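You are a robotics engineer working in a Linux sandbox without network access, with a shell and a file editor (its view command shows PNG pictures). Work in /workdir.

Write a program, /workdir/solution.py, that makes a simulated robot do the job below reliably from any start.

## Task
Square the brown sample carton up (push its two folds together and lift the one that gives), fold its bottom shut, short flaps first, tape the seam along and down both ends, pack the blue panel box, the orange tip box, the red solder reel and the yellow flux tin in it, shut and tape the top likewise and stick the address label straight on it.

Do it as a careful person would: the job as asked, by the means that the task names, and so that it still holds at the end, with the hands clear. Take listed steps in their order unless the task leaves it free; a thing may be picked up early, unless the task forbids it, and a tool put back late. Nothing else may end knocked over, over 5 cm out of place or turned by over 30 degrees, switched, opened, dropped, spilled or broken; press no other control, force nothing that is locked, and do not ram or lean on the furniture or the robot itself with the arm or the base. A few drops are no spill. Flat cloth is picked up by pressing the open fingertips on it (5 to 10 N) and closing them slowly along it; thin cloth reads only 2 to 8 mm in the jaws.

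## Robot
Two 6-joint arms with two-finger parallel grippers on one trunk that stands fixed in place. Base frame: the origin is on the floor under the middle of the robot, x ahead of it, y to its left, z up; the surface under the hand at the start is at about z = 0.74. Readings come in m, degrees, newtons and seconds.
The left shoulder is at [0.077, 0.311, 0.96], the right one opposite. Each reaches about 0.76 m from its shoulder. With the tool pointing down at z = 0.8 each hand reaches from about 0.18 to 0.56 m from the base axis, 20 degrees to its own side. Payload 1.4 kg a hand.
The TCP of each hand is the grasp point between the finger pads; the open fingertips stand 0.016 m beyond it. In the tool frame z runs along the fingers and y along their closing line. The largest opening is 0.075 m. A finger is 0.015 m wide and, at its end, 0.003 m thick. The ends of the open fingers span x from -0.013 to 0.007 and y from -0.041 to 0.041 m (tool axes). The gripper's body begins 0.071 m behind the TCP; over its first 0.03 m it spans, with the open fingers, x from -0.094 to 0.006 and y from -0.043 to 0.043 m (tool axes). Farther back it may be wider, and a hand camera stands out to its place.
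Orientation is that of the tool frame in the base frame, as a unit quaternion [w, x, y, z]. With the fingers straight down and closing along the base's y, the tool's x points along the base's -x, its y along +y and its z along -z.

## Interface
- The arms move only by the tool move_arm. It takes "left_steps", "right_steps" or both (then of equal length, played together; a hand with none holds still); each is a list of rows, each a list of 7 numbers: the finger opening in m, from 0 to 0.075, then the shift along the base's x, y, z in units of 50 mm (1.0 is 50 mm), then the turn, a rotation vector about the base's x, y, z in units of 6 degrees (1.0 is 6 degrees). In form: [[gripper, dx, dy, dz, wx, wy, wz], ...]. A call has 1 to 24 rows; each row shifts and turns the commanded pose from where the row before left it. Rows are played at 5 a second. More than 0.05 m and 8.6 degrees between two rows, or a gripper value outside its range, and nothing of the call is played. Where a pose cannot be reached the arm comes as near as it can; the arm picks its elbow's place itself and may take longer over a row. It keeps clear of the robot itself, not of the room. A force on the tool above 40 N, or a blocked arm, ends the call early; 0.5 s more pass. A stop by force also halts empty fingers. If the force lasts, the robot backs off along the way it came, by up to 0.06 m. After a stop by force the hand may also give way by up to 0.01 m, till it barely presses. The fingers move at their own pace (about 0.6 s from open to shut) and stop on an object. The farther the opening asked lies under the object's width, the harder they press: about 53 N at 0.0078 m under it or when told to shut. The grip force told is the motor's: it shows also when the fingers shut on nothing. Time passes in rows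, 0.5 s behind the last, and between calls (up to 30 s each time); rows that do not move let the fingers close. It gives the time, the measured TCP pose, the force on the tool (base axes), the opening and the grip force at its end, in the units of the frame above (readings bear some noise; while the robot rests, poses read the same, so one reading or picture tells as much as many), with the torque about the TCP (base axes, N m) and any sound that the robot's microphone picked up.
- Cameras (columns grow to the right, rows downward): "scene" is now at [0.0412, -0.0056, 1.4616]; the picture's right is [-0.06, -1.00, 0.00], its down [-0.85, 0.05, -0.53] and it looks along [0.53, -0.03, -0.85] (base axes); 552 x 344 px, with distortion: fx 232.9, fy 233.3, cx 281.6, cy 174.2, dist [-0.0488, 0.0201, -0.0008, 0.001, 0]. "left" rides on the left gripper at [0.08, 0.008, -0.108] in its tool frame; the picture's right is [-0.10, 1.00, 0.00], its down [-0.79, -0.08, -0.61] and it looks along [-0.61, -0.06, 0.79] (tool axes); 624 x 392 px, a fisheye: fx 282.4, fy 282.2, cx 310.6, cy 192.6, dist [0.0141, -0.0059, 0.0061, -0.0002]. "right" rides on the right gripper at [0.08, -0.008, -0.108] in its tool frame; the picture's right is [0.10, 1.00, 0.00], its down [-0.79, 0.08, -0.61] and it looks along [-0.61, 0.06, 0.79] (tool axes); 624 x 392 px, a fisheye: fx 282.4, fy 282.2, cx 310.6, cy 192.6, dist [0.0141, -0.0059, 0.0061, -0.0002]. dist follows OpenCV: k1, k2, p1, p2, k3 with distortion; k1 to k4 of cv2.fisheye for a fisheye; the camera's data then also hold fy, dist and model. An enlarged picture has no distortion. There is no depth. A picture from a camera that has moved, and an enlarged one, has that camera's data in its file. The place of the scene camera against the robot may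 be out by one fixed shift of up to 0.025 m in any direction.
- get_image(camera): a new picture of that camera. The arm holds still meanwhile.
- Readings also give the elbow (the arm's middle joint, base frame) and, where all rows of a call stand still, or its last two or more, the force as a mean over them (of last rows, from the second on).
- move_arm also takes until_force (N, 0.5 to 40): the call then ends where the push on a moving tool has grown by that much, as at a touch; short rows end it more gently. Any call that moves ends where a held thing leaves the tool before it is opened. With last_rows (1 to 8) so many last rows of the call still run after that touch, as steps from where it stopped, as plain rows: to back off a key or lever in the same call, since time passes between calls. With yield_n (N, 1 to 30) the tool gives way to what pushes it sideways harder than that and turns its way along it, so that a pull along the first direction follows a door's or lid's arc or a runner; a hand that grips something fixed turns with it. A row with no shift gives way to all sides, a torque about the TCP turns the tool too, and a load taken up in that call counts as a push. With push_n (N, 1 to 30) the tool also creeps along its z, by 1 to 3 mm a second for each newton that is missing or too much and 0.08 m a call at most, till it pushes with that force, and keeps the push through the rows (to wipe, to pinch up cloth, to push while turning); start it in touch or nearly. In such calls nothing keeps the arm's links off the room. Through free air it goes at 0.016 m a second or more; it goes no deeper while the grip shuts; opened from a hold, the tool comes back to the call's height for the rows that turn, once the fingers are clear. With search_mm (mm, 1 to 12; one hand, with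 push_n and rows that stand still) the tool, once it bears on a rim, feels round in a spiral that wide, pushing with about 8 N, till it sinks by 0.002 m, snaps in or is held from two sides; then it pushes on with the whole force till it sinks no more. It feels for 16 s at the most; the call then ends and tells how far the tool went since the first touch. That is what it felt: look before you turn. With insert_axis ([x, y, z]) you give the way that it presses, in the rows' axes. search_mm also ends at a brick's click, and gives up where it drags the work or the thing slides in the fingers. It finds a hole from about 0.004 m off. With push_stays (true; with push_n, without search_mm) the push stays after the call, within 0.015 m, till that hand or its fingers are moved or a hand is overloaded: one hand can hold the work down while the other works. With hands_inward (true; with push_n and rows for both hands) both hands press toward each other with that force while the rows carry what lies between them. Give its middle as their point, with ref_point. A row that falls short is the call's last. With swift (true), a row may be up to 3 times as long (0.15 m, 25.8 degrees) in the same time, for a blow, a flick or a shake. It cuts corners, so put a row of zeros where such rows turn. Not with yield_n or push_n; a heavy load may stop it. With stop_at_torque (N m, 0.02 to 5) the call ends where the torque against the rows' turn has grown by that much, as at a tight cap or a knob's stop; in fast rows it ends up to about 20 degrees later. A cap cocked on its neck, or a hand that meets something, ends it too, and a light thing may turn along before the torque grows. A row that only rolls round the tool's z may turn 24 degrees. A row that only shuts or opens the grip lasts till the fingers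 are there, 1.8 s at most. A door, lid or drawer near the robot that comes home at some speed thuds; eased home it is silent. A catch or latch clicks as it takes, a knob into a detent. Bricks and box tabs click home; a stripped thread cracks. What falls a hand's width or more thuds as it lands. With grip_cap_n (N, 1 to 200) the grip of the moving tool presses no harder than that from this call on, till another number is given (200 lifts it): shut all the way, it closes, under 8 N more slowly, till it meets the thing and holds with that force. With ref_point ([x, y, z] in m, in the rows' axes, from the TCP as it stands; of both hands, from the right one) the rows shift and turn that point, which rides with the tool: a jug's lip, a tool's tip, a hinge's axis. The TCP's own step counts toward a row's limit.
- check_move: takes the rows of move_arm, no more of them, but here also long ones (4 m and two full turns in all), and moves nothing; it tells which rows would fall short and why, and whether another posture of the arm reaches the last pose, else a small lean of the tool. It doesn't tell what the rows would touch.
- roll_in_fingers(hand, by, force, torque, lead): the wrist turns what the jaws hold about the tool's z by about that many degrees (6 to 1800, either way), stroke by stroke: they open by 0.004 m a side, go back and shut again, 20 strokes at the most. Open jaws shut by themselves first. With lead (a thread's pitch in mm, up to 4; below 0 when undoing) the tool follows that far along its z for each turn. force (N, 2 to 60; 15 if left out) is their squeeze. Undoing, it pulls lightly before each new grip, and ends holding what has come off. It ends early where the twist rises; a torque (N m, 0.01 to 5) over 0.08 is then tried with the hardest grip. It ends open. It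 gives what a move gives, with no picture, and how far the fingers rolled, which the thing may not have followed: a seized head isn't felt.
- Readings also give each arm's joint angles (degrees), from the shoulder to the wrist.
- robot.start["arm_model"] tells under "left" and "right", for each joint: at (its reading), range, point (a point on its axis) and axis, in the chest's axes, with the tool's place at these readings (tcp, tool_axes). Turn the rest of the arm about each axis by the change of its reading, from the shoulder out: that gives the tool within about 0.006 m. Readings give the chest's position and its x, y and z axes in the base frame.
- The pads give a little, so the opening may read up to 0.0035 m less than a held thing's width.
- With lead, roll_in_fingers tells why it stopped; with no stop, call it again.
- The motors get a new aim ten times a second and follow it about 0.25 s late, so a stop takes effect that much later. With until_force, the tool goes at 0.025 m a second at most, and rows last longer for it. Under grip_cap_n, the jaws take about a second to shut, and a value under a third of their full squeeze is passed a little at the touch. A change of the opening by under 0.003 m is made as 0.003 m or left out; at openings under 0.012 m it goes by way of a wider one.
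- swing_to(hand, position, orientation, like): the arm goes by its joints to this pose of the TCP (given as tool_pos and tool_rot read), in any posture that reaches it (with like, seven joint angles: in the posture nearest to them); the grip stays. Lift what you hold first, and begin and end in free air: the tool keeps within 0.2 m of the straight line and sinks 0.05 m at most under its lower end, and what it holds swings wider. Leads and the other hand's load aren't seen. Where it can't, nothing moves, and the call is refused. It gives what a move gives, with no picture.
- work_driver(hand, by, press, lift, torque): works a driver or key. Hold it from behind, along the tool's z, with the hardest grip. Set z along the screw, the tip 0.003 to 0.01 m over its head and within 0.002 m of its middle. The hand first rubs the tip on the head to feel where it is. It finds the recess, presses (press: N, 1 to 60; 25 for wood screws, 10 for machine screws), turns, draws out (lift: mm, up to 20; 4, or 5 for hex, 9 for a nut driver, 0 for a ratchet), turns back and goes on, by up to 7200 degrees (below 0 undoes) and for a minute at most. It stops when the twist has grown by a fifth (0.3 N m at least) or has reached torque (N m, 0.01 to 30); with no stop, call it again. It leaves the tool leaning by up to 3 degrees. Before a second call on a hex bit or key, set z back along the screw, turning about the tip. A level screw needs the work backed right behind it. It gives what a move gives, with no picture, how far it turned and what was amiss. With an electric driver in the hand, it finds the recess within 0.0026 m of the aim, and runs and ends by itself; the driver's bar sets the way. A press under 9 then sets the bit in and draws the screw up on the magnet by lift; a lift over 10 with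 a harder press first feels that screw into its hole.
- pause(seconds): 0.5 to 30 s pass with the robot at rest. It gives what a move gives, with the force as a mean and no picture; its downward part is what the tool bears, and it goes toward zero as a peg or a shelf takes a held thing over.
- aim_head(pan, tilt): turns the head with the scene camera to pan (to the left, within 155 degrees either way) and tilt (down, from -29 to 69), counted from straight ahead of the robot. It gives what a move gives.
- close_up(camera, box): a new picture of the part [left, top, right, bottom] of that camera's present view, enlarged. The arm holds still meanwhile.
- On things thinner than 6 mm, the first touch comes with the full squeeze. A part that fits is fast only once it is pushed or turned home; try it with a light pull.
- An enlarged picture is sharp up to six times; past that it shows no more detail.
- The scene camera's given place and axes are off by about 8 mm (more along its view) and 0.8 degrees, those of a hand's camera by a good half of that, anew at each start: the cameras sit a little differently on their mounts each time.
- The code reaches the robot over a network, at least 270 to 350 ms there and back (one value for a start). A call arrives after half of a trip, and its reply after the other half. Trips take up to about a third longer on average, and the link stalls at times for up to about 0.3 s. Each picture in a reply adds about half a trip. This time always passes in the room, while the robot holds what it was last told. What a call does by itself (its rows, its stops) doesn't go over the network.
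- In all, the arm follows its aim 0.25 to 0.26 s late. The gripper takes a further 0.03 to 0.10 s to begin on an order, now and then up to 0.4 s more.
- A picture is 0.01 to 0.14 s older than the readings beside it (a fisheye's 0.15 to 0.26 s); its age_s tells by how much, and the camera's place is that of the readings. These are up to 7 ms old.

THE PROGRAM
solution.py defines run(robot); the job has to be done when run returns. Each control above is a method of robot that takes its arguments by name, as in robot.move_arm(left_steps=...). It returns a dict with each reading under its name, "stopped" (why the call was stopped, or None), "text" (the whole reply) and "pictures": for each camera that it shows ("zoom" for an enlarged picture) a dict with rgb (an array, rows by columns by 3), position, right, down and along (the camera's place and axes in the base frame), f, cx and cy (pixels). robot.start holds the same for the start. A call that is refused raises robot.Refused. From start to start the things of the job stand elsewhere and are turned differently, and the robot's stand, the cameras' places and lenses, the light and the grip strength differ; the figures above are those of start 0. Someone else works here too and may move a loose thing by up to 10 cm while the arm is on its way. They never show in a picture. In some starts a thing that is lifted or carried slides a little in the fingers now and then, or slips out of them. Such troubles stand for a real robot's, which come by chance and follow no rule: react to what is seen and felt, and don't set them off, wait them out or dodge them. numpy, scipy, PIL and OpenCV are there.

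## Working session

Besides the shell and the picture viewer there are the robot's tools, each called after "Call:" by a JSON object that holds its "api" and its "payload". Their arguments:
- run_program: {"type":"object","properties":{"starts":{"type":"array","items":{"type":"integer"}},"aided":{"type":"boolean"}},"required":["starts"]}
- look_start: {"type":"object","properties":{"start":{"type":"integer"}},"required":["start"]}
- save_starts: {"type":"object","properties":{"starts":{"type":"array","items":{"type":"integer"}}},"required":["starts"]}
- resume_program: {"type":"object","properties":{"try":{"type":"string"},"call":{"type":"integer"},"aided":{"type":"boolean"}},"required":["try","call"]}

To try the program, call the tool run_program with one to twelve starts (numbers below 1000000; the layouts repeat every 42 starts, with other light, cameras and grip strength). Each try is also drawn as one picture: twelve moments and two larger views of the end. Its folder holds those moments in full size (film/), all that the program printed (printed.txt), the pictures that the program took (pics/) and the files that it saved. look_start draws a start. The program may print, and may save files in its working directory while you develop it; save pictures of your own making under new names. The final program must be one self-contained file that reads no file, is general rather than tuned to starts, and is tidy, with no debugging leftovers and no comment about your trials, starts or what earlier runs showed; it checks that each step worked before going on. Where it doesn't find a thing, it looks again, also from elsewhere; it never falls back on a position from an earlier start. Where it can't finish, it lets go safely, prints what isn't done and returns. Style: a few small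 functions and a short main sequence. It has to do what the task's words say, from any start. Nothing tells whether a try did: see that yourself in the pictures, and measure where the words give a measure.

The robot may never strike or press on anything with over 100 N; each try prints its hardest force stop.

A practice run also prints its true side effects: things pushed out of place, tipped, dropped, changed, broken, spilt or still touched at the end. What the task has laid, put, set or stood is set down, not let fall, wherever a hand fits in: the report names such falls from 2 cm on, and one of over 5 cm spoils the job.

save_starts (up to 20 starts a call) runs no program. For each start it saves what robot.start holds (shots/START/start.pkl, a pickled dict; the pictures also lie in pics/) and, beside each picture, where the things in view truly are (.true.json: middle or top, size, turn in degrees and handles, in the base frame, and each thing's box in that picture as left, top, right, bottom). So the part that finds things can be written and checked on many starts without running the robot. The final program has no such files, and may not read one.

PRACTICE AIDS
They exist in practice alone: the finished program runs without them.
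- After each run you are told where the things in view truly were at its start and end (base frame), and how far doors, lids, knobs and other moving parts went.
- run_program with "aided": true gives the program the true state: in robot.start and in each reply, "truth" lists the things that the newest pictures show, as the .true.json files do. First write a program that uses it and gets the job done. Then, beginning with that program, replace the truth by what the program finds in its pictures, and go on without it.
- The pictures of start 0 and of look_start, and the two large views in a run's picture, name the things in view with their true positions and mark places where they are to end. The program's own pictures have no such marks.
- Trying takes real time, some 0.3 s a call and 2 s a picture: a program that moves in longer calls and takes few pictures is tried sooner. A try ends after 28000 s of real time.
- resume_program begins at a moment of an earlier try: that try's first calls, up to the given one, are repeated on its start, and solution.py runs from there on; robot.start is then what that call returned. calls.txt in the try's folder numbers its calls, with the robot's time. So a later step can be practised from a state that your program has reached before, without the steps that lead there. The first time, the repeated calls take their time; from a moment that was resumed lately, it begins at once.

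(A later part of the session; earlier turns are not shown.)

```bash
cd /workdir; cat src/l_label.py src/m_main.py
```

```text
# ---------------------------------------------------------------- the address label

LABEL_BALLS = beads((.025, 0, 0), (.07, 0, 0), .03, 3)
RAILS = np.vstack([beads((-.01, y, -.085), (-.07, y, -.085), .02, 3) for y in (-.056, .056)])   # of the open fingers
LABEL_END, LABEL_BEND = -.083, .035             # its free end on the feeder, and how far from there it bends


def label_hold(side, swing):
    """Fingers on both faces of the label's free end, swung to one side; the label runs along x from their tips."""
    axes = spin(2, swing) @ frame(X, side * Y)
    return Hold(-axes @ TIP, axes)


def pinching(hold, label, slope, x, z, grip=0.):
    """The lower fingertip at this place over the label's middle line, with the free end bent up by the slope."""
    return {'left': hold.aim(label.at(x, 0, z), label.axes @ spin(1, slope), -grip / 2 * Z, grip)}


def scooping(bench, feeder):
    """The left hand's stages that scoop the label's free end up and peel it off, their score, and the hold."""
    def way(hand, slope, side, swing):
        deep = .075 * cos(slope) - .003 - .007 * abs(sin(swing))
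        start = -.014 + deep * cos(slope) / sin(slope)
        bend = LABEL_BEND - .018 * cos(slope)
        return [pinching(label_hold(side, swing), feeder.shifted(0, LABEL_END, 90), slope, x, Feeder.size[2] + z, grip)[hand]
                for x, z, grip in ((start - .01, .05, .075), (-.016, .006, .075), (start, -deep, .075),
                                   (start + .018, -.5 * deep, .055), (bend - .006, .002, .03), (bend - .003, .012, .012),
                                   (bend, .018 * sin(slope), 0), (bend, .04, 0), (bend + .02, .12, 0))]

    obstacles = bench.obstacles(FEEDER) + [TRUNK[0]._replace(middle=TRUNK[0].middle + .1 * Y)]     # not round the trunk's end
    style, score = easiest('left', way, obstacles, (55, 62, 69), (-1, 1), (0, -14, 14, -28, 28), load=RAILS)
    return [{'left': aim} for aim in way('left', *style)], score, label_hold(*style[1:])


def veered(feeder, angle):
    """Where the feeder gets to as a push on the front of one side turns it by this angle."""
    return feeder.shifted(.1 * sin(angle), .1 * (1 - cos(angle)), angle)


def push_feeder(bench, goal):
    """Pushes on the front of one side, which turns the feeder as it goes, and takes that place toward the goal."""
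    def plan(spot):
        def way(hand, lean, turn):
            inward = sense * spot.axes[:, 0]
            aim = touching(spot.at(*place), leaning(spin(2, turn) @ inward, 0, inward, lean), inward)
            shift = goal.at(*place) - aim.point
            return [aim.moved(.06 * Z - .02 * inward), aim.moved(-.014 * inward), aim.pressing(4 * inward),
                    aim.moved(shift / max(1, norm(shift) / .075))]
        return either(way, bench.obstacles(FEEDER), (20, 10, 0), (0, 20, -20, 45, -45), hands=['left'])[0]

    arms, start = bench.arms, bench.spots[FEEDER]
    sense = np.sign((goal.at() - start.at()) @ start.axes[:, 0])
    place = vec(-.06 * sense, -.035, .04)
    near, touch, end = (stage['left'] for stage in bench.approach(FEEDER, plan))
    arms.follow({'left': near}, within=.003)
    arms.shove('left', touch, end.point - touch.point)
    arms.withdraw('left')
    bench.spots[FEEDER] = start.toward(goal, norm(end.point - touch.point) / norm(goal.at(*place) - touch.point))
    bench.park()
    bench.find(FEEDER)


def peel_label(bench):
    """Feels for the feeder's top with the upper finger, then pinches the label's free end and peels it off."""
    arms = bench.arms
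    near, down, *rest = (stage['left'] for stage in bench.approach(FEEDER, lambda spot: scooping(bench, spot)[0]))
    arms.follow({'left': near}, {'left': down}, within=.002)
    error = arms.feel('left', down.moved(-.003 * Z).pressing(-4 * Z))
    arms.follow({'left': down.moved(error)}, within=.002, tries=4)
    for aim in rest:
        arms.glide({'left': aim.moved(error)}, step=.005)


def label_place(spot):
    return spot.shifted(0, -.037)


def label_edge(bench, spot, height):
    """The middle of the far edge of the label that reaches out from this spot, in the last enlarged view; or None."""
    view = bench.detail
    x, y, _ = ((np.vstack([spot.at(), *view.blobs('white', TABLE + height)]) - spot.at()) @ spot.axes).T
    near = (abs(x - .045) < .06) & (abs(y) < .052)
    if near.sum() > 500:
        far = np.percentile(x[near], 99)
        edge = spot.shifted(far, np.mean(np.percentile(y[near & (x > far - .012)], (2, 98))))
        return edge.shifted(turn=view.edge_turn('white', edge.at(z=height), .027 * spot.axes[:, 1], spot.axes[:, 0]) or 0)


def label_in_hand(bench, hold):
    """Shows the label over its place to the scene camera. Returns the hold as it is seen to be, or None."""
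    def plan(spot):
        return [pinching(hold, Spot(.38, spot.y + .24, -20), 45, 0, .24), pinching(hold, label_place(spot), 20, -.025, height)]

    height = bench.kinds[CARTON].rim + .09
    stage, = bench.approach(CARTON, plan)
    bench.go(stage)
    bench.arms.follow(stage, within=.002)
    shown = label_place(bench.spots[CARTON]).shifted(-.025)
    bench.close(shown.at(.03, 0, height), .1)
    if edge := label_edge(bench, shown, height - .022):         # it droops
        turn = spin(2, .6 * (shown.yaw - edge.yaw))             # part of the skew that is seen is only a tilt
        aside = (edge.at() - shown.at() - .065 * turn.T @ shown.axes[:, 0]) @ shown.axes[:, 1]
        return Hold(turn @ (hold.tcp - aside * Y), turn @ hold.axes)


def veer_needed(bench):
    """How far the feeder has to be turned for the hand to get at the label; it may stand too near the trunk."""
    return max((0, 20, -20, 30, -30, 40, -40, 50, -50, 60, -60),
               key=lambda angle: min(scooping(bench, veered(bench.spots[FEEDER], angle))[1], .45) - abs(angle) / 200)


def take_label(bench):
    """Takes the label off its feeder, and returns the hold on it."""
    for _ in range(4):
        if angle := veer_needed(bench):
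            push_feeder(bench, veered(bench.spots[FEEDER], np.clip(angle, -30, 30)))
    for _ in range(4):
        hold = scooping(bench, bench.spots[FEEDER])[2]
        with suppress(Trouble):
            peel_label(bench)
        bench.arms.load['left'] = hold.load(LABEL_BALLS)
        if hold := label_in_hand(bench, hold):
            bench.kinds[FEEDER] = Feeder(loaded=False)
            return hold
        del bench.arms.load['left']
        bench.find(FEEDER)
    raise Trouble('the label does not come off its feeder')


def laying(bench, hold):
    """The stages that lay the held label on a long flap. Its far end touches first, and flatly, so as not to slew."""
    return [pinching(hold, label_place(bench.spots[CARTON]), slope, x, bench.kinds[CARTON].rim + z)
            for slope, x, z in ((20, -.012, .075), (20, -.012, .055), (20, -.012, .04), (22, -.013, .028), (45, -.016, .02))]


def pressing_label(bench, x):
    """The right fingertips come down on the label at this place along it."""
    label = label_place(bench.spots[CARTON])
    aim = Aim(label.at(x, 0, bench.kinds[CARTON].rim + .004), leaning(label.axes[:, 0], 30), .036, TIP + .006 * X)
    return [{'right': aim.moved(.014 * Z)}, {'right': aim.pressing(-6 * Z)}]


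def label_skew(bench):
    """How far the label on the carton is turned against the seam, or None if it is not there."""
    spot = bench.find(CARTON)
    edge = label_edge(bench, label_place(spot).shifted(-.03), bench.kinds[CARTON].rim + .001)
    return edge and edge.yaw - spot.yaw


def lay_label(bench, hold, first):
    """The right hand holds the label down at `first` while the left one lets go, and then presses it on all along."""
    arms = bench.arms
    arms.follow(*laying(bench, hold), within=.003, step=.006)
    del arms.load['left']
    ahead, stages = bench.spots[CARTON].axes[:, 0], pressing_label(bench, first)
    bench.go({'right': stages[0]['right'].moved(.03 * Z + .02 * ahead)})
    arms.follow(*stages)
    arms.grip('left', .016)
    arms.glide({'left': arms.aim['left'].moved(.02 * Z - .05 * ahead)}, step=.005)
    arms.withdraw('left', back=.08)
    for x in (.012, -.006, -.024, -.04):
        arms.glide({'right': arms.aim['right'].pressing(NONE).moved(.014 * Z)})
        arms.follow(*pressing_label(bench, x), tries=2)
    arms.withdraw('right', back=.06)
    bench.park()


def stick_label(bench):
    home = bench.find(FEEDER)
    bench.furniture.append(veered(home, veer_needed(bench)).block(*Feeder.size))    # the carton is to keep off there
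    bring(bench, -45, within=.035)
    bench.furniture.pop()
    bench.park()
    hold = take_label(bench)
    for first in (.03, .018, .008):
        lay_label(bench, hold, first)
        if (skew := label_skew(bench)) is not None:
            break
        bench.arms.load['left'] = hold.load(LABEL_BALLS)        # it may have stayed on the finger
        hold = label_in_hand(bench, hold)
        if not hold:
            raise Trouble('the label is lost')
    for _ in range(4):
        if abs((home.at() - bench.spots[FEEDER].at()) @ bench.spots[FEEDER].axes[:, 0]) > .015:
            push_feeder(bench, home)
    if skew is None or abs(skew) > 6:
        raise Trouble('the label is not stuck on straight')


# ---------------------------------------------------------------- the job

def make_room(bench):
    bench.gun_home, bench.gun_rest = bench.spots[GUN], gun_rest(bench)
    move_gun(bench, bench.gun_rest)
    bench.park()
    clear_behind(bench)
    bench.find(CARTON)


def return_gun(bench):
    """Lays the gun as near to where it was as the hand gets, and drags it the rest of the way."""
    goals = [bench.gun_home._replace(x=bench.gun_home.x + out) for out in np.arange(0, .1, .01)]
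    move_gun(bench, next((goal for goal in goals if easiest_hold(bench, goal)[1] > .25), goals[-1]))
    for _ in range(3):
        if norm(shift := bench.gun_home.at() - bench.spots[GUN].at()) > .025:
            drag(bench, GUN, HUB, shift, 12)
    bench.park()


STEPS = [('make room', make_room), ('square the carton up', square_up), ('stand it bottom up', stand_up),
         ('fold the short bottom flaps', fold_short), ('fold the long bottom flaps', fold_long),
         ('tape the bottom', tape_seam), ('turn the carton over', turn_over), ('pack it', pack),
         ('fold the short top flaps', fold_short), ('fold the long top flaps', fold_long),
         ('tape the top', tape_seam), ('stick the label on', stick_label), ('put the tape gun back', return_gun)]


def give_up(bench):
    """Sets down what the hands hold, and takes them clear."""
    arms = bench.arms
    for hand in SIDE:
        with suppress(Trouble, arms.robot.Refused):
            if arms.load.pop(hand, None) is not None:
                arms.glide({hand: Aim(*arms.pose(hand), 0., NONE).moved(-.25 * Z)}, until_force=8)
            arms.let_go(hand, .06)
    with suppress(Trouble, arms.robot.Refused):
        bench.park()


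def run(robot):
    bench = Bench(Arms(robot))
    steps = [('calibrate the camera', Bench.calibrate), ('find all things', Bench.survey), *STEPS]
    for number, (_, step) in enumerate(steps):
        try:
            step(bench)
        except (Trouble, robot.Refused) as trouble:
            give_up(bench)
            print('Stopped because %s. Not done: %s.' % (trouble, ', '.join(what for what, _ in steps[number:])))
            return
    print('The carton is packed, taped and labelled.')
```

```bash
cd /workdir; tail -40 runs/145_start27/log.txt | cut -c1-220; ls runs/145_start27/*.png | tail -20; echo; tail -30 runs/145_start28/log.txt | cut -c1-220; ls runs/145_start28/*.png | tail
```

```text
  ! 907 move_arm ['heard: rip, snap']
#916 t=1803 find gun (0.258,-0.454,43,0) m0.02 err 1,3,1
#919 t=1812 find carton (0.385,-0.017,-39,90) m0.03 err -1,0,0 tilt 90 bbf=90 btf=90 bw=90 ltf=90 lw=90 rtf=90 rw=90
   taped True [43, 42, 40, 39, 39, 39, 38, 39, 38, 38, 46]
== tape2  call 921  t=1812
#922 t=1812 find feeder (0.330,0.332,-89,0) m0.21 err -1,-3,0
   scoop 0.65 slope 69 [-0.5  0.9  0.9  0.5]
   scoop 0.65 slope 69 [-0.5  0.9  0.9  0.5]
   no match label feeder
   no match label feeder
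#929 t=1826 find feeder (0.434,-0.421,-144,0) m0.00
   moved label feeder 856 0.000
   scoop -3.97 slope 55 [ 0. -1.  1.  0.]
   no match label feeder
   no match label feeder
   no match label feeder
#936 t=1836 find feeder (0.330,0.331,-90,0) m0.24
   moved label feeder 854 0.000
   scoop 0.68 slope 69 [-0.5 -0.9  0.9 -0.5]
   no match label feeder
#939 t=1848 find feeder (0.330,0.332,-89,0) m0.21 err -1,-3,0
#955 t=1878 find carton (0.386,-0.017,-38,90) m0.03 err 1,0,0 tilt 90 btf=90 fbf=90 ftf=90 lbf=89 ltf=90 lw=90 rtf=90
   label skew in hand (np.float64(-0.6), np.int64(-3)) [0.363, -0.045, 0.909] 185.0 147
#989 t=1944 find carton (0.387,-0.018,-38,90) m0.03 err 1,-1,1 tilt 90 bbf=90 btf=90 bw=90 ltf=89 lw=90 rtf=89 rw=90
   PRINT no label
   label skew None true [ 122 -379  215] 30.0
#992 t=1952 find carton (0.386,-0.018,-39,90) m0.03 err 1,-1,0 tilt 90 btf=90 fbf=90 ftf=89 lbf=89 ltf=89 lw=90 rtf=89
   label skew in hand None [0.246, -0.39, 0.955] 78.0 95
Traceback (most recent call last):
  File "solution.py", line 2371, in steps
    D.tag=name; D.b=b; f(b); mark(b,name)
                       ~^^^
  File "solution.py", line 2482, in g
    f(b); shot(b,.17)
    ~^^^
  File "solution.py", line 2199, in stick_label
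    raise Trouble('the label is lost')
<run_path>.Trouble: the label is lost

real 2252 sim 1958 calls 997
runs/145_start27/ov284.png
runs/145_start27/ov382.png
runs/145_start27/ov501.png
runs/145_start27/ov529.png
runs/145_start27/ov555.png
runs/145_start27/ov56.png
runs/145_start27/ov583.png
runs/145_start27/ov763.png
runs/145_start27/ov878.png
runs/145_start27/shot123.png
runs/145_start27/shot140.png
runs/145_start27/shot189.png
runs/145_start27/shot242.png
runs/145_start27/shot429.png
runs/145_start27/shot472.png
runs/145_start27/shot607.png
runs/145_start27/shot645.png
runs/145_start27/shot707.png
runs/145_start27/shot77.png
runs/145_start27/shot921.png

#1057 aim [7 8 4] at [8 8 4] F [ 2 -1  3] rip
#1058 aim [-10   8   4] at [-11   8   4] F [3 2 2] rip
  ! 1059 move_arm ['heard: snap']
#1068 t=2041 find gun (0.483,-0.428,49,0) m0.04 err -3,5,0
#1071 t=2050 find carton (0.395,-0.025,-34,92) m0.03 err 2,-2,0 tilt 90 btf=90 bw=90 ltf=90 lw=89 rtf=90 rw=89
   taped True [43, 41, 40, 39, 38, 37, 37, 36, 36, 35, 51]
== tape2  call 1073  t=2050
#1074 t=2050 find feeder (0.364,0.321,-90,0) m0.16 err 1,-2,1
   scoop 0.97 slope 62 [ 0. -1.  1.  0.]
   scoop 0.97 slope 62 [ 0. -1.  1.  0.]
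   no match label feeder
#1078 t=2062 find feeder (0.364,0.321,-90,0) m0.19 err 1,-2,1
  ! 1082 move_arm ['stopped in row 4 (left hand): the force on the tool passed its limit at 40 N']
  ! 1083 move_arm ['stopped in row 3 (left hand): the force on the tool passed its limit at 40 N']
#1086 t=2074 find carton (0.396,-0.025,-33,90) m0.03 err 2,-2,0 tilt 90 btf=90 fbf=90 ftf=90 lbf=89 ltf=90 lw=89 rtf=90
   label skew in hand (np.float64(4.1), np.int64(25)) [0.39, -0.019, 0.897] 26.0 34
#1126 t=2147 find carton (0.396,-0.025,-33,90) m0.04 err 2,-2,1 tilt 90 btf=90 bw=90 ftf=90 ltf=89 lw=89 rtf=89 rw=89
   label skew 9.4314 true [  2 -21 100] 10.0
Traceback (most recent call last):
  File "solution.py", line 2371, in steps
    D.tag=name; D.b=b; f(b); mark(b,name)
                       ~^^^
  File "solution.py", line 2482, in g
    f(b); shot(b,.17)
    ~^^^
  File "solution.py", line 2204, in stick_label
    raise Trouble('the label is not stuck on straight')
<run_path>.Trouble: the label is not stuck on straight

real 2343 sim 2147 calls 1126
runs/145_start28/shot135.png
runs/145_start28/shot150.png
runs/145_start28/shot326.png
runs/145_start28/shot392.png
runs/145_start28/shot578.png
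runs/145_start28/shot622.png
runs/145_start28/shot775.png
runs/145_start28/shot815.png
runs/145_start28/shot88.png
runs/145_start28/shot884.png
```

```bash
cd /workdir; sed -n '955,997p' runs/145_start27/calls.txt | cut -c1-200; ls runs/145_start27/pics | tail -20; ls runs/145_start27/film; ls runs/145_start27/label*; ls runs/145_start28/label*; ls runs/145_start28/pics | tail -20
```

```text
955 1877.9 s close_up
956 1880.7 s move_arm
957 1881.7 s move_arm
958 1882.8 s move_arm
959 1883.1 s close_up
960 1885.0 s move_arm
961 1886.6 s move_arm
962 1888.1 s move_arm
963 1889.3 s move_arm
964 1894.2 s move_arm
965 1899.6 s move_arm
966 1901.3 s move_arm
967 1902.3 s move_arm
968 1903.8 s move_arm
969 1905.0 s move_arm
970 1908.3 s move_arm
971 1910.5 s move_arm
972 1912.0 s move_arm
973 1913.2 s move_arm
974 1914.7 s move_arm
975 1916.1 s move_arm
976 1917.4 s move_arm
977 1918.9 s move_arm
978 1920.3 s move_arm
979 1921.6 s move_arm
980 1923.1 s move_arm
981 1924.6 s move_arm
982 1925.8 s move_arm
983 1927.2 s move_arm
984 1929.3 s move_arm
985 1935.1 s move_arm
986 1937.2 s move_arm
987 1942.9 s move_arm
988 1943.9 s move_arm
989 1944.3 s close_up
990 1950.4 s move_arm
991 1951.8 s move_arm
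992 1952.2 s close_up
993 1955.0 s move_arm
994 1956.0 s move_arm
995 1957.2 s move_arm
996 1958.2 s move_arm
997 1958.6 s close_up
985_zoom.json
985_zoom.png
989_zoom.json
989_zoom.png
990_scene.json
990_scene.png
991_zoom.json
991_zoom.png
992_zoom.json
992_zoom.png
995_zoom.json
995_zoom.png
996_scene.json
996_scene.png
997_zoom.json
997_zoom.png
998_zoom.json
998_zoom.png
999_zoom.json
999_zoom.png
00_0s.png
01_43s.png
02_93s.png
03_180s.png
04_308s.png
05_484s.png
06_704s.png
07_867s.png
08_1071s.png
09_1413s.png
10_1739s.png
11_1959s.png
runs/145_start27/label959.png
runs/145_start27/label997.png
runs/145_start28/label1090.png
948_zoom.json
948_zoom.png
955_zoom.json
955_zoom.png
958_zoom.json
958_zoom.png
964_zoom.json
964_zoom.png
968_zoom.json
968_zoom.png
971_right.json
971_right.png
980_zoom.json
980_zoom.png
982_zoom.json
982_zoom.png
993_zoom.json
993_zoom.png
997_zoom.json
997_zoom.png
```

```bash
cd /workdir; cat src/a_geom.py src/b_arms.py
```

```text
"""Squares up, tapes, packs and labels the sample carton with two arms.

Lengths are in metres and angles in degrees, in the robot's base frame.
"""
from contextlib import suppress
from itertools import product
from typing import NamedTuple

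import cv2
import numpy as np
from scipy.optimize import least_squares
from scipy.stats import theilslopes


# ---------------------------------------------------------------- geometry

X, Y, Z = np.eye(3)
NONE = np.zeros(3)
SIDE = {'left': 1, 'right': -1}
OTHER = {'left': 'right', 'right': 'left'}
TABLE = .74


class Trouble(Exception):
    """A step could not be done."""


def vec(*values):
    return np.array(values, float)


def norm(v):
    return float(np.linalg.norm(v))


def unit(v):
    return v / norm(v)


def sin(angle):
    return np.sin(np.radians(angle))


def cos(angle):
    return np.cos(np.radians(angle))


def wrap(angle, period=360):
    return (angle + period / 2) % period - period / 2


def heading(angle):
    return vec(cos(angle), sin(angle), 0)


def angle_of(x, y):
    return np.degrees(np.arctan2(y, x))


def rot(axis, angle):
    return cv2.Rodrigues(unit(axis) * np.radians(angle))[0]


def rotvec(matrix):
    return cv2.Rodrigues(np.ascontiguousarray(matrix))[0].ravel()


def from_quaternion(q):
    return cv2.Rodrigues(2 * np.arctan2(norm(q[1:]), q[0]) * unit(vec(*q[1:]) + 1e-12))[0]


def to_quaternion(matrix):
    turn = rotvec(matrix) + 1e-12
    return [float(np.cos(norm(turn) / 2)), *map(float, unit(turn) * np.sin(norm(turn) / 2))]


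def frame(z, x):
    """Axes with this z, and an x as near to the given one as can be."""
    z = unit(z)
    x = unit(x - z * (x @ z))
    return np.column_stack([x, np.cross(z, x), z])


def leaning(x, tilt=0, toward=None, lean=0):
    """A tool that points down, its camera on side x; the tip is tilted away from x, and leant toward a side."""
    axes = rot(np.cross(Z, x), tilt) @ frame(-Z, x)
    return axes if toward is None else rot(np.cross(toward, Z), lean) @ axes


class Box(NamedTuple):
    middle: np.ndarray
    half: np.ndarray
    axes: np.ndarray = np.eye(3)

    def corners(self):
        signs = np.array([[i, j, k] for i in (-1, 1) for j in (-1, 1) for k in (-1, 1)])
        return self.middle + (signs * self.half) @ self.axes.T

    def gap(self, balls):
        """Distance from the box of each ball (x, y, z, radius); below 0 where they overlap."""
        out = np.abs((balls[..., :3] - self.middle) @ self.axes) - self.half
        return np.linalg.norm(np.maximum(out, 0), axis=-1) + np.minimum(out.max(-1), 0) - balls[..., 3]


def beads(a, b, radius, count):
    return np.c_[np.linspace(a, b, count), np.broadcast_to(radius, count)]


def placed(balls, origin, axes):
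    centres = np.einsum('...ij,nj->...ni', axes, balls[:, :3]) + origin[..., None, :]
    return np.concatenate([centres, np.broadcast_to(balls[:, 3:], (*centres.shape[:-1], 1))], -1)


# ---------------------------------------------------------------- the arms' build

LOW = vec(-148, -88, 16, -88, 2, -118)
HIGH = vec(173, 118, 175, 88, 178, 118)
STIFFNESS = vec(80, 80, 80, 10, 10, 10)         # N m per radian
FRICTION = vec(1, 1, 1, .15, .15, .15)          # N m
TIP = vec(0, 0, .016)                           # the fingertips, in the tool's frame
TRUNK = [Box(vec(0, 0, .8), vec(.155, .43, .105)), Box(vec(0, 0, 1.25), vec(.05, .05, .35))]


class Aim(NamedTuple):
    """Where a point that rides with the tool is to be, the force that it is to press with, and the drag to expect."""
    point: np.ndarray
    axes: np.ndarray
    grip: float = 0.
    at: np.ndarray = TIP
    push: np.ndarray = NONE
    drag: np.ndarray = NONE

    @property
    def tcp(self):
        return self.point - self.axes @ self.at

    def moved(self, shift):
        return self._replace(point=self.point + shift)

    def pressing(self, push, drag=NONE):
        return self._replace(push=push, drag=drag)

    def opened(self, grip):
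        return self._replace(grip=grip)


class Hold(NamedTuple):
    """The TCP and the tool's axes in the frame of a gripped thing."""
    tcp: np.ndarray
    axes: np.ndarray

    def aim(self, point, axes, at, grip=0.):
        """Puts the thing's own point `at` on the point, with the thing turned to these axes."""
        return Aim(point, axes @ self.axes, grip, (at - self.tcp) @ self.axes)

    def load(self, balls):
        return placed(balls, -self.tcp @ self.axes, self.axes.T)


def touching(point, axes, toward):
    """Shut fingertips with that corner on the point which is foremost in this direction."""
    return Aim(point, axes, 0., TIP + vec(.007, .003, 0) * np.clip(3 * toward @ axes, -1, 1))


def outward(hand, point):
    """The level direction from the hand's shoulder to the point."""
    return unit((point - vec(.06, .3 * SIDE[hand], 0)) * vec(1, 1, 0))


def spin(axis, angles):
    """Rotations about the axis with this index, for an array of angles."""
    i, j = (axis + 1) % 3, (axis + 2) % 3
    out = np.zeros((*np.shape(angles), 3, 3))
    out[..., axis, axis] = 1
    out[..., i, i] = out[..., j, j] = cos(angles)
    out[..., j, i] = sin(angles)
    out[..., i, j] = -out[..., j, i]
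    return out


def forward(hand, q):
    """TCP, tool axes, and the points that outline the links, at joint angles q."""
    s = SIDE[hand]
    axes = spin(2, -s * q[..., 0])
    shoulder = vec(.06, .3 * s, .96) + .02 * axes[..., 0]
    axes = axes @ spin(1, q[..., 1])
    elbow = shoulder + .264 * axes[..., 2]
    fore = axes @ spin(1, q[..., 2] - 90)
    pitch = elbow + fore @ vec(.245, 0, .06)
    axes = fore @ spin(1, q[..., 3])
    wrist = pitch + .074 * axes[..., 0]
    outline = shoulder, elbow, elbow + .05 * fore[..., 2], pitch, wrist, wrist + .04 * axes[..., 2]
    axes = axes @ spin(2, s * (q[..., 4] - 90)) @ spin(0, -s * q[..., 5])
    return wrist + axes @ vec(.1663, 0, -.044), axes @ np.array([Z, Y, -X]), outline


def inverse(hand, tcp, axes):
    """Joint angles for poses, whether in their range or not; the arm is stretched where it is too far."""
    s = SIDE[hand]
    wrist = tcp - axes @ vec(.044, 0, .1663) - vec(.06, .3 * s, .96)
    yaw = angle_of(wrist[..., 0], wrist[..., 1])
    axes = spin(2, -yaw) @ axes
    side = np.degrees(np.arcsin(np.clip(axes[..., 1, 2], -1, 1)))
    pitch = wrap(angle_of(axes[..., 0, 2], -axes[..., 2, 2]) - 90) + 90
    rest = spin(2, -side) @ spin(1, -pitch) @ axes
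    roll = angle_of(rest[..., 1, 1], rest[..., 2, 1])
    out, up = np.hypot(wrist[..., 0], wrist[..., 1]) - .02 - .074 * cos(pitch), wrist[..., 2] + .074 * sin(pitch)
    reach = np.hypot(out, up)
    bend = np.arccos(np.clip((.264 ** 2 + reach ** 2 - .245 ** 2 - .06 ** 2) / (.528 * reach), -1, 1))
    upper = angle_of(up, out) - np.degrees(bend)
    lower = angle_of(out - .264 * sin(upper), .264 * cos(upper) - up) + angle_of(.245, .06)
    return np.stack([-s * yaw, upper, wrap(lower - upper) + 90, wrap(pitch - lower), 90 + s * side, -s * roll], -1)


def joints(hand, aim):
    return inverse(hand, aim.tcp, aim.axes)


def jacobian(hand, q, at):
    tcp, axes, _ = forward(hand, q + np.vstack([np.zeros(6), .01 * np.eye(6)]))
    points = tcp + axes @ at
    turns = (axes[1:] @ axes[0].T)[:, (2, 0, 1), (1, 2, 0)]
    return np.c_[points[1:] - points[0], turns].T / np.radians(.01)


def hand_balls(width):
    """The gripper and its camera as balls, in the tool's frame."""
    parts = [beads((-.044, 0, -.11), (-.044, 0, -.166), .04, 3), beads((0, 0, -.135), (.07, 0, -.128), .01, 4),
             vec(.091, 0, -.122, .02)]
    thick = np.linspace(.003, .013, 7)
    for s in (1, -1):
        y = s * width / 2
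        parts += [beads((.004, y + s * .002, .013), (-.005, y + s * .013, -.06), thick, 7),
                  beads((-.005, y + s * .002, .013), (-.08, y + s * .013, -.06), thick, 7),
                  beads((-.012, s * .025, -.088), (-.076, s * .025, -.088), .02, 4)]
    return np.vstack(parts)


def arm_balls(hand, q, tool_balls):
    """An arm with the balls that ride on its tool, at joint angles q."""
    tcp, axes, (shoulder, elbow, crook, pitch, wrist, motor) = forward(hand, q)
    centres = np.concatenate([np.linspace(shoulder, elbow, 6, axis=-2)[..., 2:, :],
                              np.linspace(crook, pitch, 7, axis=-2), np.stack([wrist, motor], -2)], -2)
    links = np.concatenate([centres, np.full((*centres.shape[:-1], 1), .046)], -1)
    return np.concatenate([links, placed(tool_balls, tcp, axes)], -2)


def comfort(hand, aims, obstacles, load=None):
    """For each aim, 1 where the arm has ample room there and in its joints, and about 0 where it has none."""
    tcps = np.array([aim.tcp for aim in aims])
    q = inverse(hand, tcps, np.array([aim.axes for aim in aims]))
    short = np.linalg.norm(forward(hand, q)[0] - tcps, axis=1)
    tool = hand_balls(aims[0].grip)
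    need = np.minimum(.2 * (TIP[2] - tool[:, 2]), .022)
    if load is not None:
        tool, need = np.vstack([tool, load]), np.r_[need, np.full(len(load), .012)]
    balls = arm_balls(hand, q, tool)
    need = np.r_[np.full(balls.shape[1] - len(need), .03), need]
    room = np.min([(box.gap(balls) + .004) / (need + .004) for box in obstacles + TRUNK], (0, 2))
    return np.minimum(np.minimum(room, 1), np.minimum(q - LOW, HIGH - q).min(-1) / 14) - short / .03


def easiest(hand, way, obstacles, *ranges, load=None):
    """The style for which way(hand, *style), a list of aims, is most comfortable, and its score.

    A style has one value from each range, whose first values are preferred.
    """
    styles = list(product(*ranges))
    aims = [aim for style in styles for aim in way(hand, *style)]
    scores = comfort(hand, aims, obstacles, load).reshape(len(styles), -1).min(1)
    scores -= .03 * np.sum(list(product(*(range(len(values)) for values in ranges))), 1)
    return styles[scores.argmax()], scores.max()


def either(way, obstacles, *ranges, hands=SIDE, load=None):
    """The easiest way of any one hand as stages ({hand: aim}), and its score."""
    best = {hand: easiest(hand, way, obstacles, *ranges, load=load) for hand in hands}
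    hand = max(best, key=lambda hand: best[hand][1])
    return [{hand: aim} for aim in way(hand, *best[hand][0])], best[hand][1]


def together(way, obstacles, *ranges):
    """The easiest ways of both hands as stages ({hand: aim}), the worse score, and their styles."""
    styles, scores = zip(*(easiest(hand, way, obstacles, *ranges) for hand in SIDE))
    ways = [way(hand, *style) for hand, style in zip(SIDE, styles)]
    return [dict(zip(SIDE, aims)) for aims in zip(*ways)], min(scores), dict(zip(SIDE, styles))


# ---------------------------------------------------------------- moving the arms

MOST_LEAD = vec(7, 7, 7, 25, 25, 12)
MOST_LAG = .105                                         # farther behind its command, an arm counts as blocked


class Arms:
    """Moves the soft arms: by checked ways through free air, and with feedback where they touch."""

    def __init__(self, robot):
        self.robot = robot
        self.reading = robot.start
        self.sent = {hand: (*self.pose(hand), min(.075, self.width(hand))) for hand in SIDE}
        self.lead = {hand: np.zeros(6) for hand in SIDE}       # how far the joints' commands run ahead
        self.aim = {}
        self.load = {}                                         # balls of what a hand holds
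        self.unsure = set()                                    # hands whose commanded pose a stop has changed
        self.sounds = ''
        self.random = np.random.default_rng(0)

    def call(self, name, **arguments):
        reply = getattr(self.robot, name)(**arguments)
        if 't' in reply:
            self.reading = reply
            self.sounds += ''.join(line for line in reply['text'].split('\n') if line.startswith('heard'))
        return reply

    def pose(self, hand):
        return vec(*self.reading[hand + '_tool_pos']), from_quaternion(self.reading[hand + '_tool_rot'])

    def point(self, hand, at=TIP):
        tcp, axes = self.pose(hand)
        return tcp + axes @ at

    def width(self, hand):
        return self.reading[hand + '_gripper_width']

    def play(self, paths, step, **options):
        """Runs each hand through its list of (tcp, axes, opening); False if that was cut short."""
        rows, poses = {hand: [] for hand in paths}, {hand: [] for hand in paths}
        last = {hand: self.sent[hand] for hand in paths}
        for stage in zip(*paths.values()):
            stage = dict(zip(paths, stage))
            moves = {hand: (to[0] - last[hand][0], rotvec(to[1] @ last[hand][1].T)) for hand, to in stage.items()}
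            count = max(max(norm(shift), norm(turn) * .3) for shift, turn in moves.values()) // step + 1
            for hand, (shift, turn) in moves.items():
                tcp, axes, grip = last[hand]
                for part in np.arange(1, count + 1) / count:
                    opening = float(np.clip(grip + part * (stage[hand][2] - grip), 0, .075))
                    rows[hand].append([opening, *map(float, np.r_[shift / .05, np.degrees(turn) / 6] / count)])
                    poses[hand].append((tcp + part * shift, cv2.Rodrigues(part * turn)[0] @ axes, opening))
            last = stage
        for first in range(0, len(rows[hand]), 24):
            reply = self.call('move_arm', **{h + '_steps': rows[h][first:first + 24] for h in paths}, **options)
            stopped = reply['stopped'] or 'out of reach' in reply['text']
            for hand in paths:
                end = poses[hand][:first + 24][-1]
                self.sent[hand] = (*self.pose(hand), end[2]) if stopped else end
            if stopped:
                self.unsure |= set(paths)
                return False
        return True

    def command(self, hand, aim):
        """The pose to ask for so that the hand comes to its aim and presses there."""
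        q = joints(hand, aim)
        jac = jacobian(hand, q, aim.at)[:3]
        strain = jac.T @ (aim.push + aim.drag) / STIFFNESS
        strain = np.degrees(strain) / max(1, norm(jac @ strain) / MOST_LAG)
        return (*forward(hand, np.clip(q + self.lead[hand] + strain, LOW + .5, HIGH - .5))[:2], aim.grip)

    def glide(self, *stages, step=.015, **options):
        """Straight from one stage ({hand: aim}) to the next, without feedback."""
        self.aim.update(stages[-1])
        return self.play({hand: [self.command(hand, stage[hand]) for stage in stages] for hand in stages[0]},
                         step, **options)

    def correct(self, hand, aim, limit):
        """Adds to the lead what the hand lags behind its aim, except along its push. Returns that lag."""
        tcp, axes = self.pose(hand)
        lag = shift = aim.point - tcp - axes @ aim.at
        jac = jacobian(hand, joints(hand, aim), aim.at)
        if aim.push.any():
            along = unit(aim.push)
            spring = along @ np.linalg.inv(jac[:3] / STIFFNESS @ jac[:3].T)
            shift = lag - along * (spring @ lag) / (spring @ along)
            lag = lag - along * (lag @ along)
        lead = self.lead[hand] + .8 * np.degrees(np.linalg.solve(jac, np.r_[shift, rotvec(aim.axes @ axes.T)]))
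        force = np.linalg.lstsq(jac[:3].T / FRICTION[:, None], STIFFNESS * np.radians(lead) / FRICTION, rcond=None)[0]
        self.lead[hand] = lead / max(1, norm(force) / limit, *np.abs(lead) / MOST_LEAD)
        return norm(lag)

    def follow(self, *stages, within=.004, limit=14, tries=3, step=.012, most=1.):
        """From stage to stage with feedback, straining by `limit` newtons at most.

        False as soon as a hand is stopped, or stays farther than `most` from its aim.
        """
        for stage in stages:
            for _ in range(tries):
                if not self.glide(stage, step=step):
                    return False
                lag = max(self.correct(hand, aim, limit) for hand, aim in stage.items())
                if lag < within:
                    break
            if lag > most:
                return False
        return True

    def feel(self, hand, aim):
        """Presses at the aim, and returns the shift along the push from there to where the hand comes to rest."""
        if not self.follow({hand: aim}, within=.003, limit=9, tries=1):
            raise Trouble('the %s arm was stopped' % hand)
        return unit(aim.push) * ((self.point(hand, aim.at) - aim.point) @ unit(aim.push))

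    def shove(self, hand, aim, shift):
        """Pushes on from the aim, harder while nothing gives, till the hand has made this shift."""
        aim, along = aim.moved(self.feel(hand, aim)), unit(shift)
        push, gone = aim.push, 0.
        while gone < norm(shift) - .004 and norm(push) < 19:
            if not self.glide({hand: aim.moved((gone + .008) * along).pressing(push)}):
                break
            before, gone = gone, (self.point(hand, aim.at) - aim.point) @ along
            push = push + 1.5 * unit(push) * (gone - before < .004)

    def grip(self, hand, width, **options):
        self.aim[hand] = self.aim[hand].opened(width)
        self.play({hand: [(*self.sent[hand][:2], width)]}, 1, **options)

    def let_go(self, hand, width, back=.06):
        """Eases off where the hand is, opens it, and draws it back along its fingers."""
        tcp, axes = self.pose(hand)
        self.lead[hand] = np.zeros(6)
        self.glide({hand: Aim(tcp, axes, self.aim[hand].grip, NONE)})
        self.grip(hand, width)
        self.glide({hand: self.aim[hand].moved(-back * axes[:, 2])})

    def withdraw(self, *hands, back=.09):
        """Eases off and draws the hands back along their fingers, all at once."""
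        here = {hand: Aim(*self.pose(hand), self.aim[hand].grip, NONE) for hand in hands}
        self.lead.update({hand: np.zeros(6) for hand in hands})
        self.glide(here, {hand: aim.moved(-back * aim.axes[:, 2]) for hand, aim in here.items()})

    def stroke(self, *stages, step=.008):
        """Glides through the stages, and draws back if that is cut short."""
        done = self.glide(*stages, step=step)
        if not done:
            self.withdraw(*stages[0])
        return done

    def wait(self, seconds):
        self.call('pause', seconds=seconds)

    def tool_balls(self, hand, width):
        return np.vstack([hand_balls(width), *([self.load[hand]] if hand in self.load else [])])

    def apart(self, hand, q, width):
        """The gap to the other arm, at each of the joint angles q."""
        other = OTHER[hand]
        balls = arm_balls(hand, q, self.tool_balls(hand, width))[..., None, :]
        still = arm_balls(other, inverse(other, *self.pose(other)), self.tool_balls(other, self.width(other)))
        return (np.linalg.norm(balls[..., :3] - still[:, :3], axis=-1) - balls[..., 3] - still[:, 3]).min((-1, -2))

    def clearance(self, hand, q, width, obstacles):
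        """The least gap to the obstacles, the trunk and the other arm, at each of the joint angles q."""
        balls = arm_balls(hand, q, self.tool_balls(hand, width))
        return np.min([self.apart(hand, q, width), *(box.gap(balls).min(-1) for box in obstacles + TRUNK)], 0)

    def plan(self, hand, aim, obstacles):
        """A short way in joint angles that keeps off everything, or None."""
        start, goal = inverse(hand, *self.pose(hand)), joints(hand, aim)
        width = max(aim.grip, self.width(hand))
        ends = self.clearance(hand, np.array([start, goal]), width, obstacles) - .004

        def route(vias):
            nodes = [start, *vias, goal]
            return np.vstack([np.linspace(a, b, int(np.abs((b - a) * vec(1, 1, 1, .6, .6, .4)).max() / 2.5) + 2)[1:]
                              for a, b in zip(nodes, nodes[1:])])

        def free(way, margin):
            run = np.linalg.norm(np.diff(forward(hand, way)[0], axis=0, prepend=self.pose(hand)[0][None]), axis=1).cumsum()
            need = np.minimum(margin, np.minimum(ends[0] + run / 6, ends[1] + (run[-1] - run) / 6))
            return all((self.clearance(hand, way[part], width, obstacles) > need[part]).all()
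                       for part in (slice(2, None, 5), slice(None)))

        if free(route([]), .035):
            return route([])
        for margin, spread in ((.035, 12), (.03, 25), (.015, 15), (.015, 40)):
            tries = [np.clip(start + np.outer(np.sort(self.random.random(count)), goal - start)
                             + self.random.normal(0, spread, (count, 6)) - vec(0, spread / 2, 0, 0, 0, 0),
                             LOW + 5, HIGH - 5) for count in (1, 2) * 100]
            for way in sorted(map(route, tries), key=len):
                if free(way, margin):
                    return way
        return None

    def travel(self, hand, aim, obstacles):
        """Takes one hand through free air to its aim."""
        for _ in range(3):
            way = self.plan(hand, aim, obstacles)
            if way is None:
                raise Trouble('no free way for the %s arm' % hand)
            self.lead[hand], self.aim[hand] = np.zeros(6), aim
            tcps, axes, _ = forward(hand, np.clip(way[::-2][::-1], LOW + .5, HIGH - .5))
            if self.play({hand: [(*pose, aim.grip) for pose in zip(tcps, axes)]}, .04):
                return self.settle(hand)
        raise Trouble('the %s arm was stopped on its way' % hand)

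    def settle(self, hand):
        """After a stop, tells the robot afresh which pose is commanded."""
        if hand in self.unsure:
            tcp, axes, _ = self.sent[hand]
            try:
                self.call('swing_to', hand=hand, position=list(map(float, tcp)), orientation=to_quaternion(axes),
                          like=self.reading[hand + '_joint angles'])
                self.unsure.discard(hand)
            except self.robot.Refused:
                pass
```

```bash
cd /workdir; python3 dev/tile.py view/t.png 3 520 runs/145_start27/label959.png runs/145_start27/label997.png runs/145_start27/film/11_1959s.png runs/145_start28/label1090.png $(ls runs/145_start28/film/11*); cat src/e_bench.py
```

```text
PARKED = {hand: Aim(vec(.25, .4 * s, .99), leaning(heading(-160 * s))) for hand, s in SIDE.items()}


class Bench:
    """What is known of the table and the things on it."""

    def __init__(self, arms):
        self.arms = arms
        self.fix = np.zeros(6)
        self.kinds = {GUN: Gun(), CARTON: Flat(), FEEDER: Feeder(), **ITEMS}
        self.spots = {}
        self.gun_home = self.gun_rest = None            # where it belongs, and where it waits between the strips
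        self.drawings = []                              # the brown patches on the board
        self.furniture = [Box(vec(.5, 0, .72), vec(.5, 1, .1)), Box(vec(.85, 0, .9), vec(.25, .35, .15)),
                          Box(vec(.5, .75, 1), vec(1, .2, 1))]
        self.park()
        arms.call('aim_head', pan=0, tilt=55)
        self.tables = {camera: table_colour(self.picture('get_image', camera=camera)) for camera in ('scene', *SIDE)}
        self.wide()

    def picture(self, name, **arguments):
        return next(iter(self.arms.call(name, **arguments)['pictures'].values()))

    def wide(self):
        self.whole = View(self.picture('get_image', camera='scene'), self.tables['scene'], self.fix)
        return self.whole

    def close(self, point, half):
        """An enlarged view that reaches `half` above and below the point."""
        size = self.whole.colour.shape[::-1]
        half = vec(1.4, 1) * half * self.whole.matrix[0, 0] / ((point - self.whole.origin) @ self.whole.axes[:, 2])
        middle = np.clip(self.whole.project(point), half, size - half)
        box = [int(edge) for edge in (*(middle - half), *(middle + half))]
        self.detail = View(self.picture('close_up', camera='scene', box=box), self.tables['scene'], self.fix)
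        return self.detail

    def from_hand(self, hand):
        return View(self.picture('get_image', camera=hand), self.tables[hand])

    def things(self, *but):
        return [box for name, spot in self.spots.items() if name not in but for box in self.kinds[name].boxes(spot)]

    def obstacles(self, *but):
        return self.furniture + self.things(*but)

    def go(self, stage, *but):
        """Takes the hands through free air to their aims; an idle hand that is in the way is parked first."""
        def apart(hand):
            return arms.apart(hand, joints(hand, stage[hand]), stage[hand].grip)

        arms, obstacles = self.arms, self.obstacles(*but)
        idle = set(SIDE) - set(arms.load)
        for hand in sorted(stage, key=apart, reverse=True):
            if OTHER[hand] in idle and (apart(hand) < .04 or arms.plan(hand, stage[hand], obstacles) is None):
                arms.travel(OTHER[hand], PARKED[OTHER[hand]], obstacles)
            arms.travel(hand, stage[hand], obstacles)
            idle.discard(hand)

    def park(self, *hands):
        self.go({hand: PARKED[hand] for hand in hands or set(SIDE) - set(self.arms.load)})

    def calibrate(self):
        """Corrects the scene camera's pose by where it sees the fingertips."""
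        sightings = []
        for pair in (((.28, .12, .86), (.5, -.1, .86)), ((.5, .1, .86), (.28, -.12, .86)),
                     ((.38, .05, .86), (.44, -.28, .86)), ((.38, .07, .97), (.38, -.07, .97)),
                     ((.5, .2, .89), (.38, -.03, .86))):
            self.go({hand: Aim(vec(*point), leaning(-X, 15, -SIDE[hand] * Y, 35)) for hand, point in zip(SIDE, pair)})
            view = self.close(np.mean(pair, 0), .18)
            for hand, s in SIDE.items():
                tcp, axes = self.arms.pose(hand)
                sightings.append((view, tcp + vec(.002, .007 * s, 0), axes))     # a leaning hand droops
        self.fix, agreeing = camera_fix(sightings)
        self.park()
        if agreeing < 6:
            raise Trouble('the scene camera does not see the fingertips')

    def survey(self):
        """Finds the table's edges, the board at its back with its drawings, the wall beside it, and all things."""
        view = self.wide()
        top = view.blobs('table', TABLE)[0]
        (self.near, self.right), (self.far, self.left) = np.percentile(top[:, :2], (.2, 99.8), axis=0)
        self.near += .005
        guesses = list(product(self.far - np.arange(.14, .3, .03), np.arange(-.3, .31, .05), (-15, 0, 15)))
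        board = Spot(*view.fit(board_looks, guesses, np.diag([.002, .002, .5])))
        self.furniture = [Box(vec(self.near + .35, 0, TABLE - .1), vec(.36, 1, .1)),
                          leaning_board(board.shifted(-.012), .08, .222, .16), Box(vec(.5, self.left + .22, 1), vec(1, .2, 1))]
        patches = view.blobs('card tape orange', TABLE, [board.box((-.6, 0), (-1, 1), (0, 0)).corners()])
        self.drawings = [1.2 * patch - .2 * patch.mean(0) for patch in patches]
        for name in self.kinds:
            self.find(name)

    def hiding(self, name):
        """The outlines of what else is known to stand about."""
        board = self.drawings if name in (CARTON, GUN) else [self.furniture[1].corners()]
        return board + [TRUNK[0].corners()] * (name != CARTON) + [
            solid for other, spot in self.spots.items() if other != name and self.kinds[other].size[2] > .01
            for _, solids in self.kinds[other].looks(spot) for solid in solids]

    def patches(self, name, view):
        """The places on the table where the view shows the thing's colour."""
        kind = self.kinds[name]
        middles = [np.median(patch, 0) for patch in view.blobs(kind.colour, TABLE + .7 * kind.size[2], self.hiding(name))]
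        return [Spot(x, y, 0) for x, y, _ in middles if self.near < x < self.far - .08 and self.right < y < self.left][:4]

    def match(self, name, view, guesses):
        """The spot near one of the guesses where the view shows this thing, or None."""
        kind, hiding = self.kinds[name], [] if view.fisheye else self.hiding(name)
        guesses = guesses + [guess._replace(bend=bend) for guess in guesses for bend in kind.bends]
        moves = [(.002, 0, 0, 0), (0, .002, 0, 0), *[(0, 0, .2 / kind.size[0], 0)] * bool(kind.period),
                 *[(0, 0, 0, 2), (*.005 * heading(guesses[0].yaw)[:2], 0, 2)] * bool(kind.bends)]

        def spot_of(values):
            return Spot(*values[:3], np.clip(values[3], min(kind.bends, default=0), max(kind.bends, default=0)))

        spot = spot_of(view.fit(lambda values: kind.looks(spot_of(values)), guesses, np.array(moves), hiding))
        shares = [[view.share(solids, colours, hiding) for colours in (own, 'table')]
                  for own, solids in kind.looks(spot) if kind.colour in own]
        if view.fisheye:                                # seen from low down, shiny things mirror the table
            return spot if all(own > .15 for own, _ in shares) else None
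        return spot if all(own > .2 and own > 2 * table for own, table in shares) and self.misfit(name, spot) < .25 else None

    def misfit(self, name, spot):
        """How badly the last enlarged view agrees with the thing's standing at this spot."""
        return self.detail.misfit(self.kinds[name].looks(spot), self.hiding(name) + [self.furniture[1].corners()])

    def search(self, name, view):
        """Where the thing is in this view, however it is turned, or None."""
        last = self.spots.get(name, Spot(0, 0, -90))
        alike = name == CARTON and name in self.spots and not isinstance(self.kinds[name], Standing)    # when turned far
        most = 30 if alike else self.kinds[name].period // 2
        offsets = (-.037, .09) if name == GUN else (0,)         # its patches are the hub and the handle
        guesses = [Spot(place.x, place.y, last.yaw + turn, last.bend).shifted(offset)
                   for place in self.patches(name, view) for turn in range(-most, most + 1, 15) for offset in offsets]
        return self.match(name, view, guesses) if guesses else None

    def close_on(self, name, spot):
        size = self.kinds[name].size
        return self.close(spot.at(z=size[2] / 2), .06 + .45 * max(size))

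    def sightings(self, name):
        """Tries where the thing was, then all over the table, then again with the arms out of the way."""
        if name in self.spots:
            spot = self.match(name, self.close_on(name, self.spots[name]), [self.spots[name]])
            if spot and (misfit := self.misfit(name, spot)) > .08 and (other := self.search(name, self.detail)):
                spot = other if self.misfit(name, other) < misfit - .05 else spot
            yield spot
            self.wide()
        for _ in range(2):
            for place in self.patches(name, self.whole):
                yield self.search(name, self.close_on(name, place))
            self.park()
            self.wide()

    def find(self, name):
        spot = next(filter(None, self.sightings(name)), None)
        if spot is None:
            raise Trouble('the %s is nowhere to be seen' % name)
        self.spots[name] = spot
        return spot

    def stayed(self, name, spot):
        """Whether the thing is still at the spot, as far as the hands let that be seen."""
        seen = self.find(name)
        if .012 < seen.apart(spot) < .4 * self.kinds[name].size[0] and self.misfit(name, spot) < self.misfit(name, seen) + .01:
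            self.spots[name] = spot
        return self.spots[name].apart(spot) <= .012

    def approach(self, name, plan):
        """Goes to the first stage of plan(spot), afresh if the thing has moved by then. Returns the other stages."""
        for _ in range(4):
            spot = self.spots[name]
            stages = plan(spot)
            self.go(stages[0])
            if self.stayed(name, spot):
                self.go({hand: aim for hand, aim in stages[0].items() if self.arms.aim[hand] is not aim})
                return stages[1:]
        raise Trouble('the %s does not stay in one place' % name)

    def holds(self, spot):
        """Whether the spot is well on the table."""
        return self.near + .06 < spot.x and self.right + .05 < spot.y < self.left - .06

    def room(self, points, *but):
        """How far the points are from the nearest thing."""
        balls = np.c_[points, np.zeros(len(points))]
        return min(box.gap(balls).min() for box in self.furniture[1:] + self.things(*but))


def drag(bench, name, top, shift, press):
    """A fingertip presses on the thing's own point `top`, and slides the thing along the table."""
    def plan(spot):
        def way(hand, lean, turn, nearer):              # leant by over 45 degrees, the finger slips
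            out = outward(hand, spot.at())
            aim = touching(spot.at(*top) - nearer * out, leaning(spin(2, turn) @ -out, 0, out, lean), -Z)
            return [aim.moved(.05 * Z), aim.moved(.012 * Z), aim.pressing(-press * Z),
                    aim.moved(shift).pressing(-press * Z, .6 * press * unit(shift)),
                    aim.moved(shift).pressing(-press / 3 * Z), aim.moved(shift + .05 * Z)]
        return either(way, bench.obstacles(name), (15, 30, 41), (0, 45, -45, 80, -80), (0, .01, .02))[0]

    near, *stages = bench.approach(name, plan)
    (hand, touch), = stages[0].items()
    bench.arms.follow(near, within=.003)
    error = bench.arms.feel(hand, touch)
    bench.arms.stroke(*({hand: stage[hand].moved(error)} for stage in stages))
    x, y, *rest = bench.spots[name]
    bench.spots[name] = Spot(x + shift[0], y + shift[1], *rest)
    bench.find(name)
```

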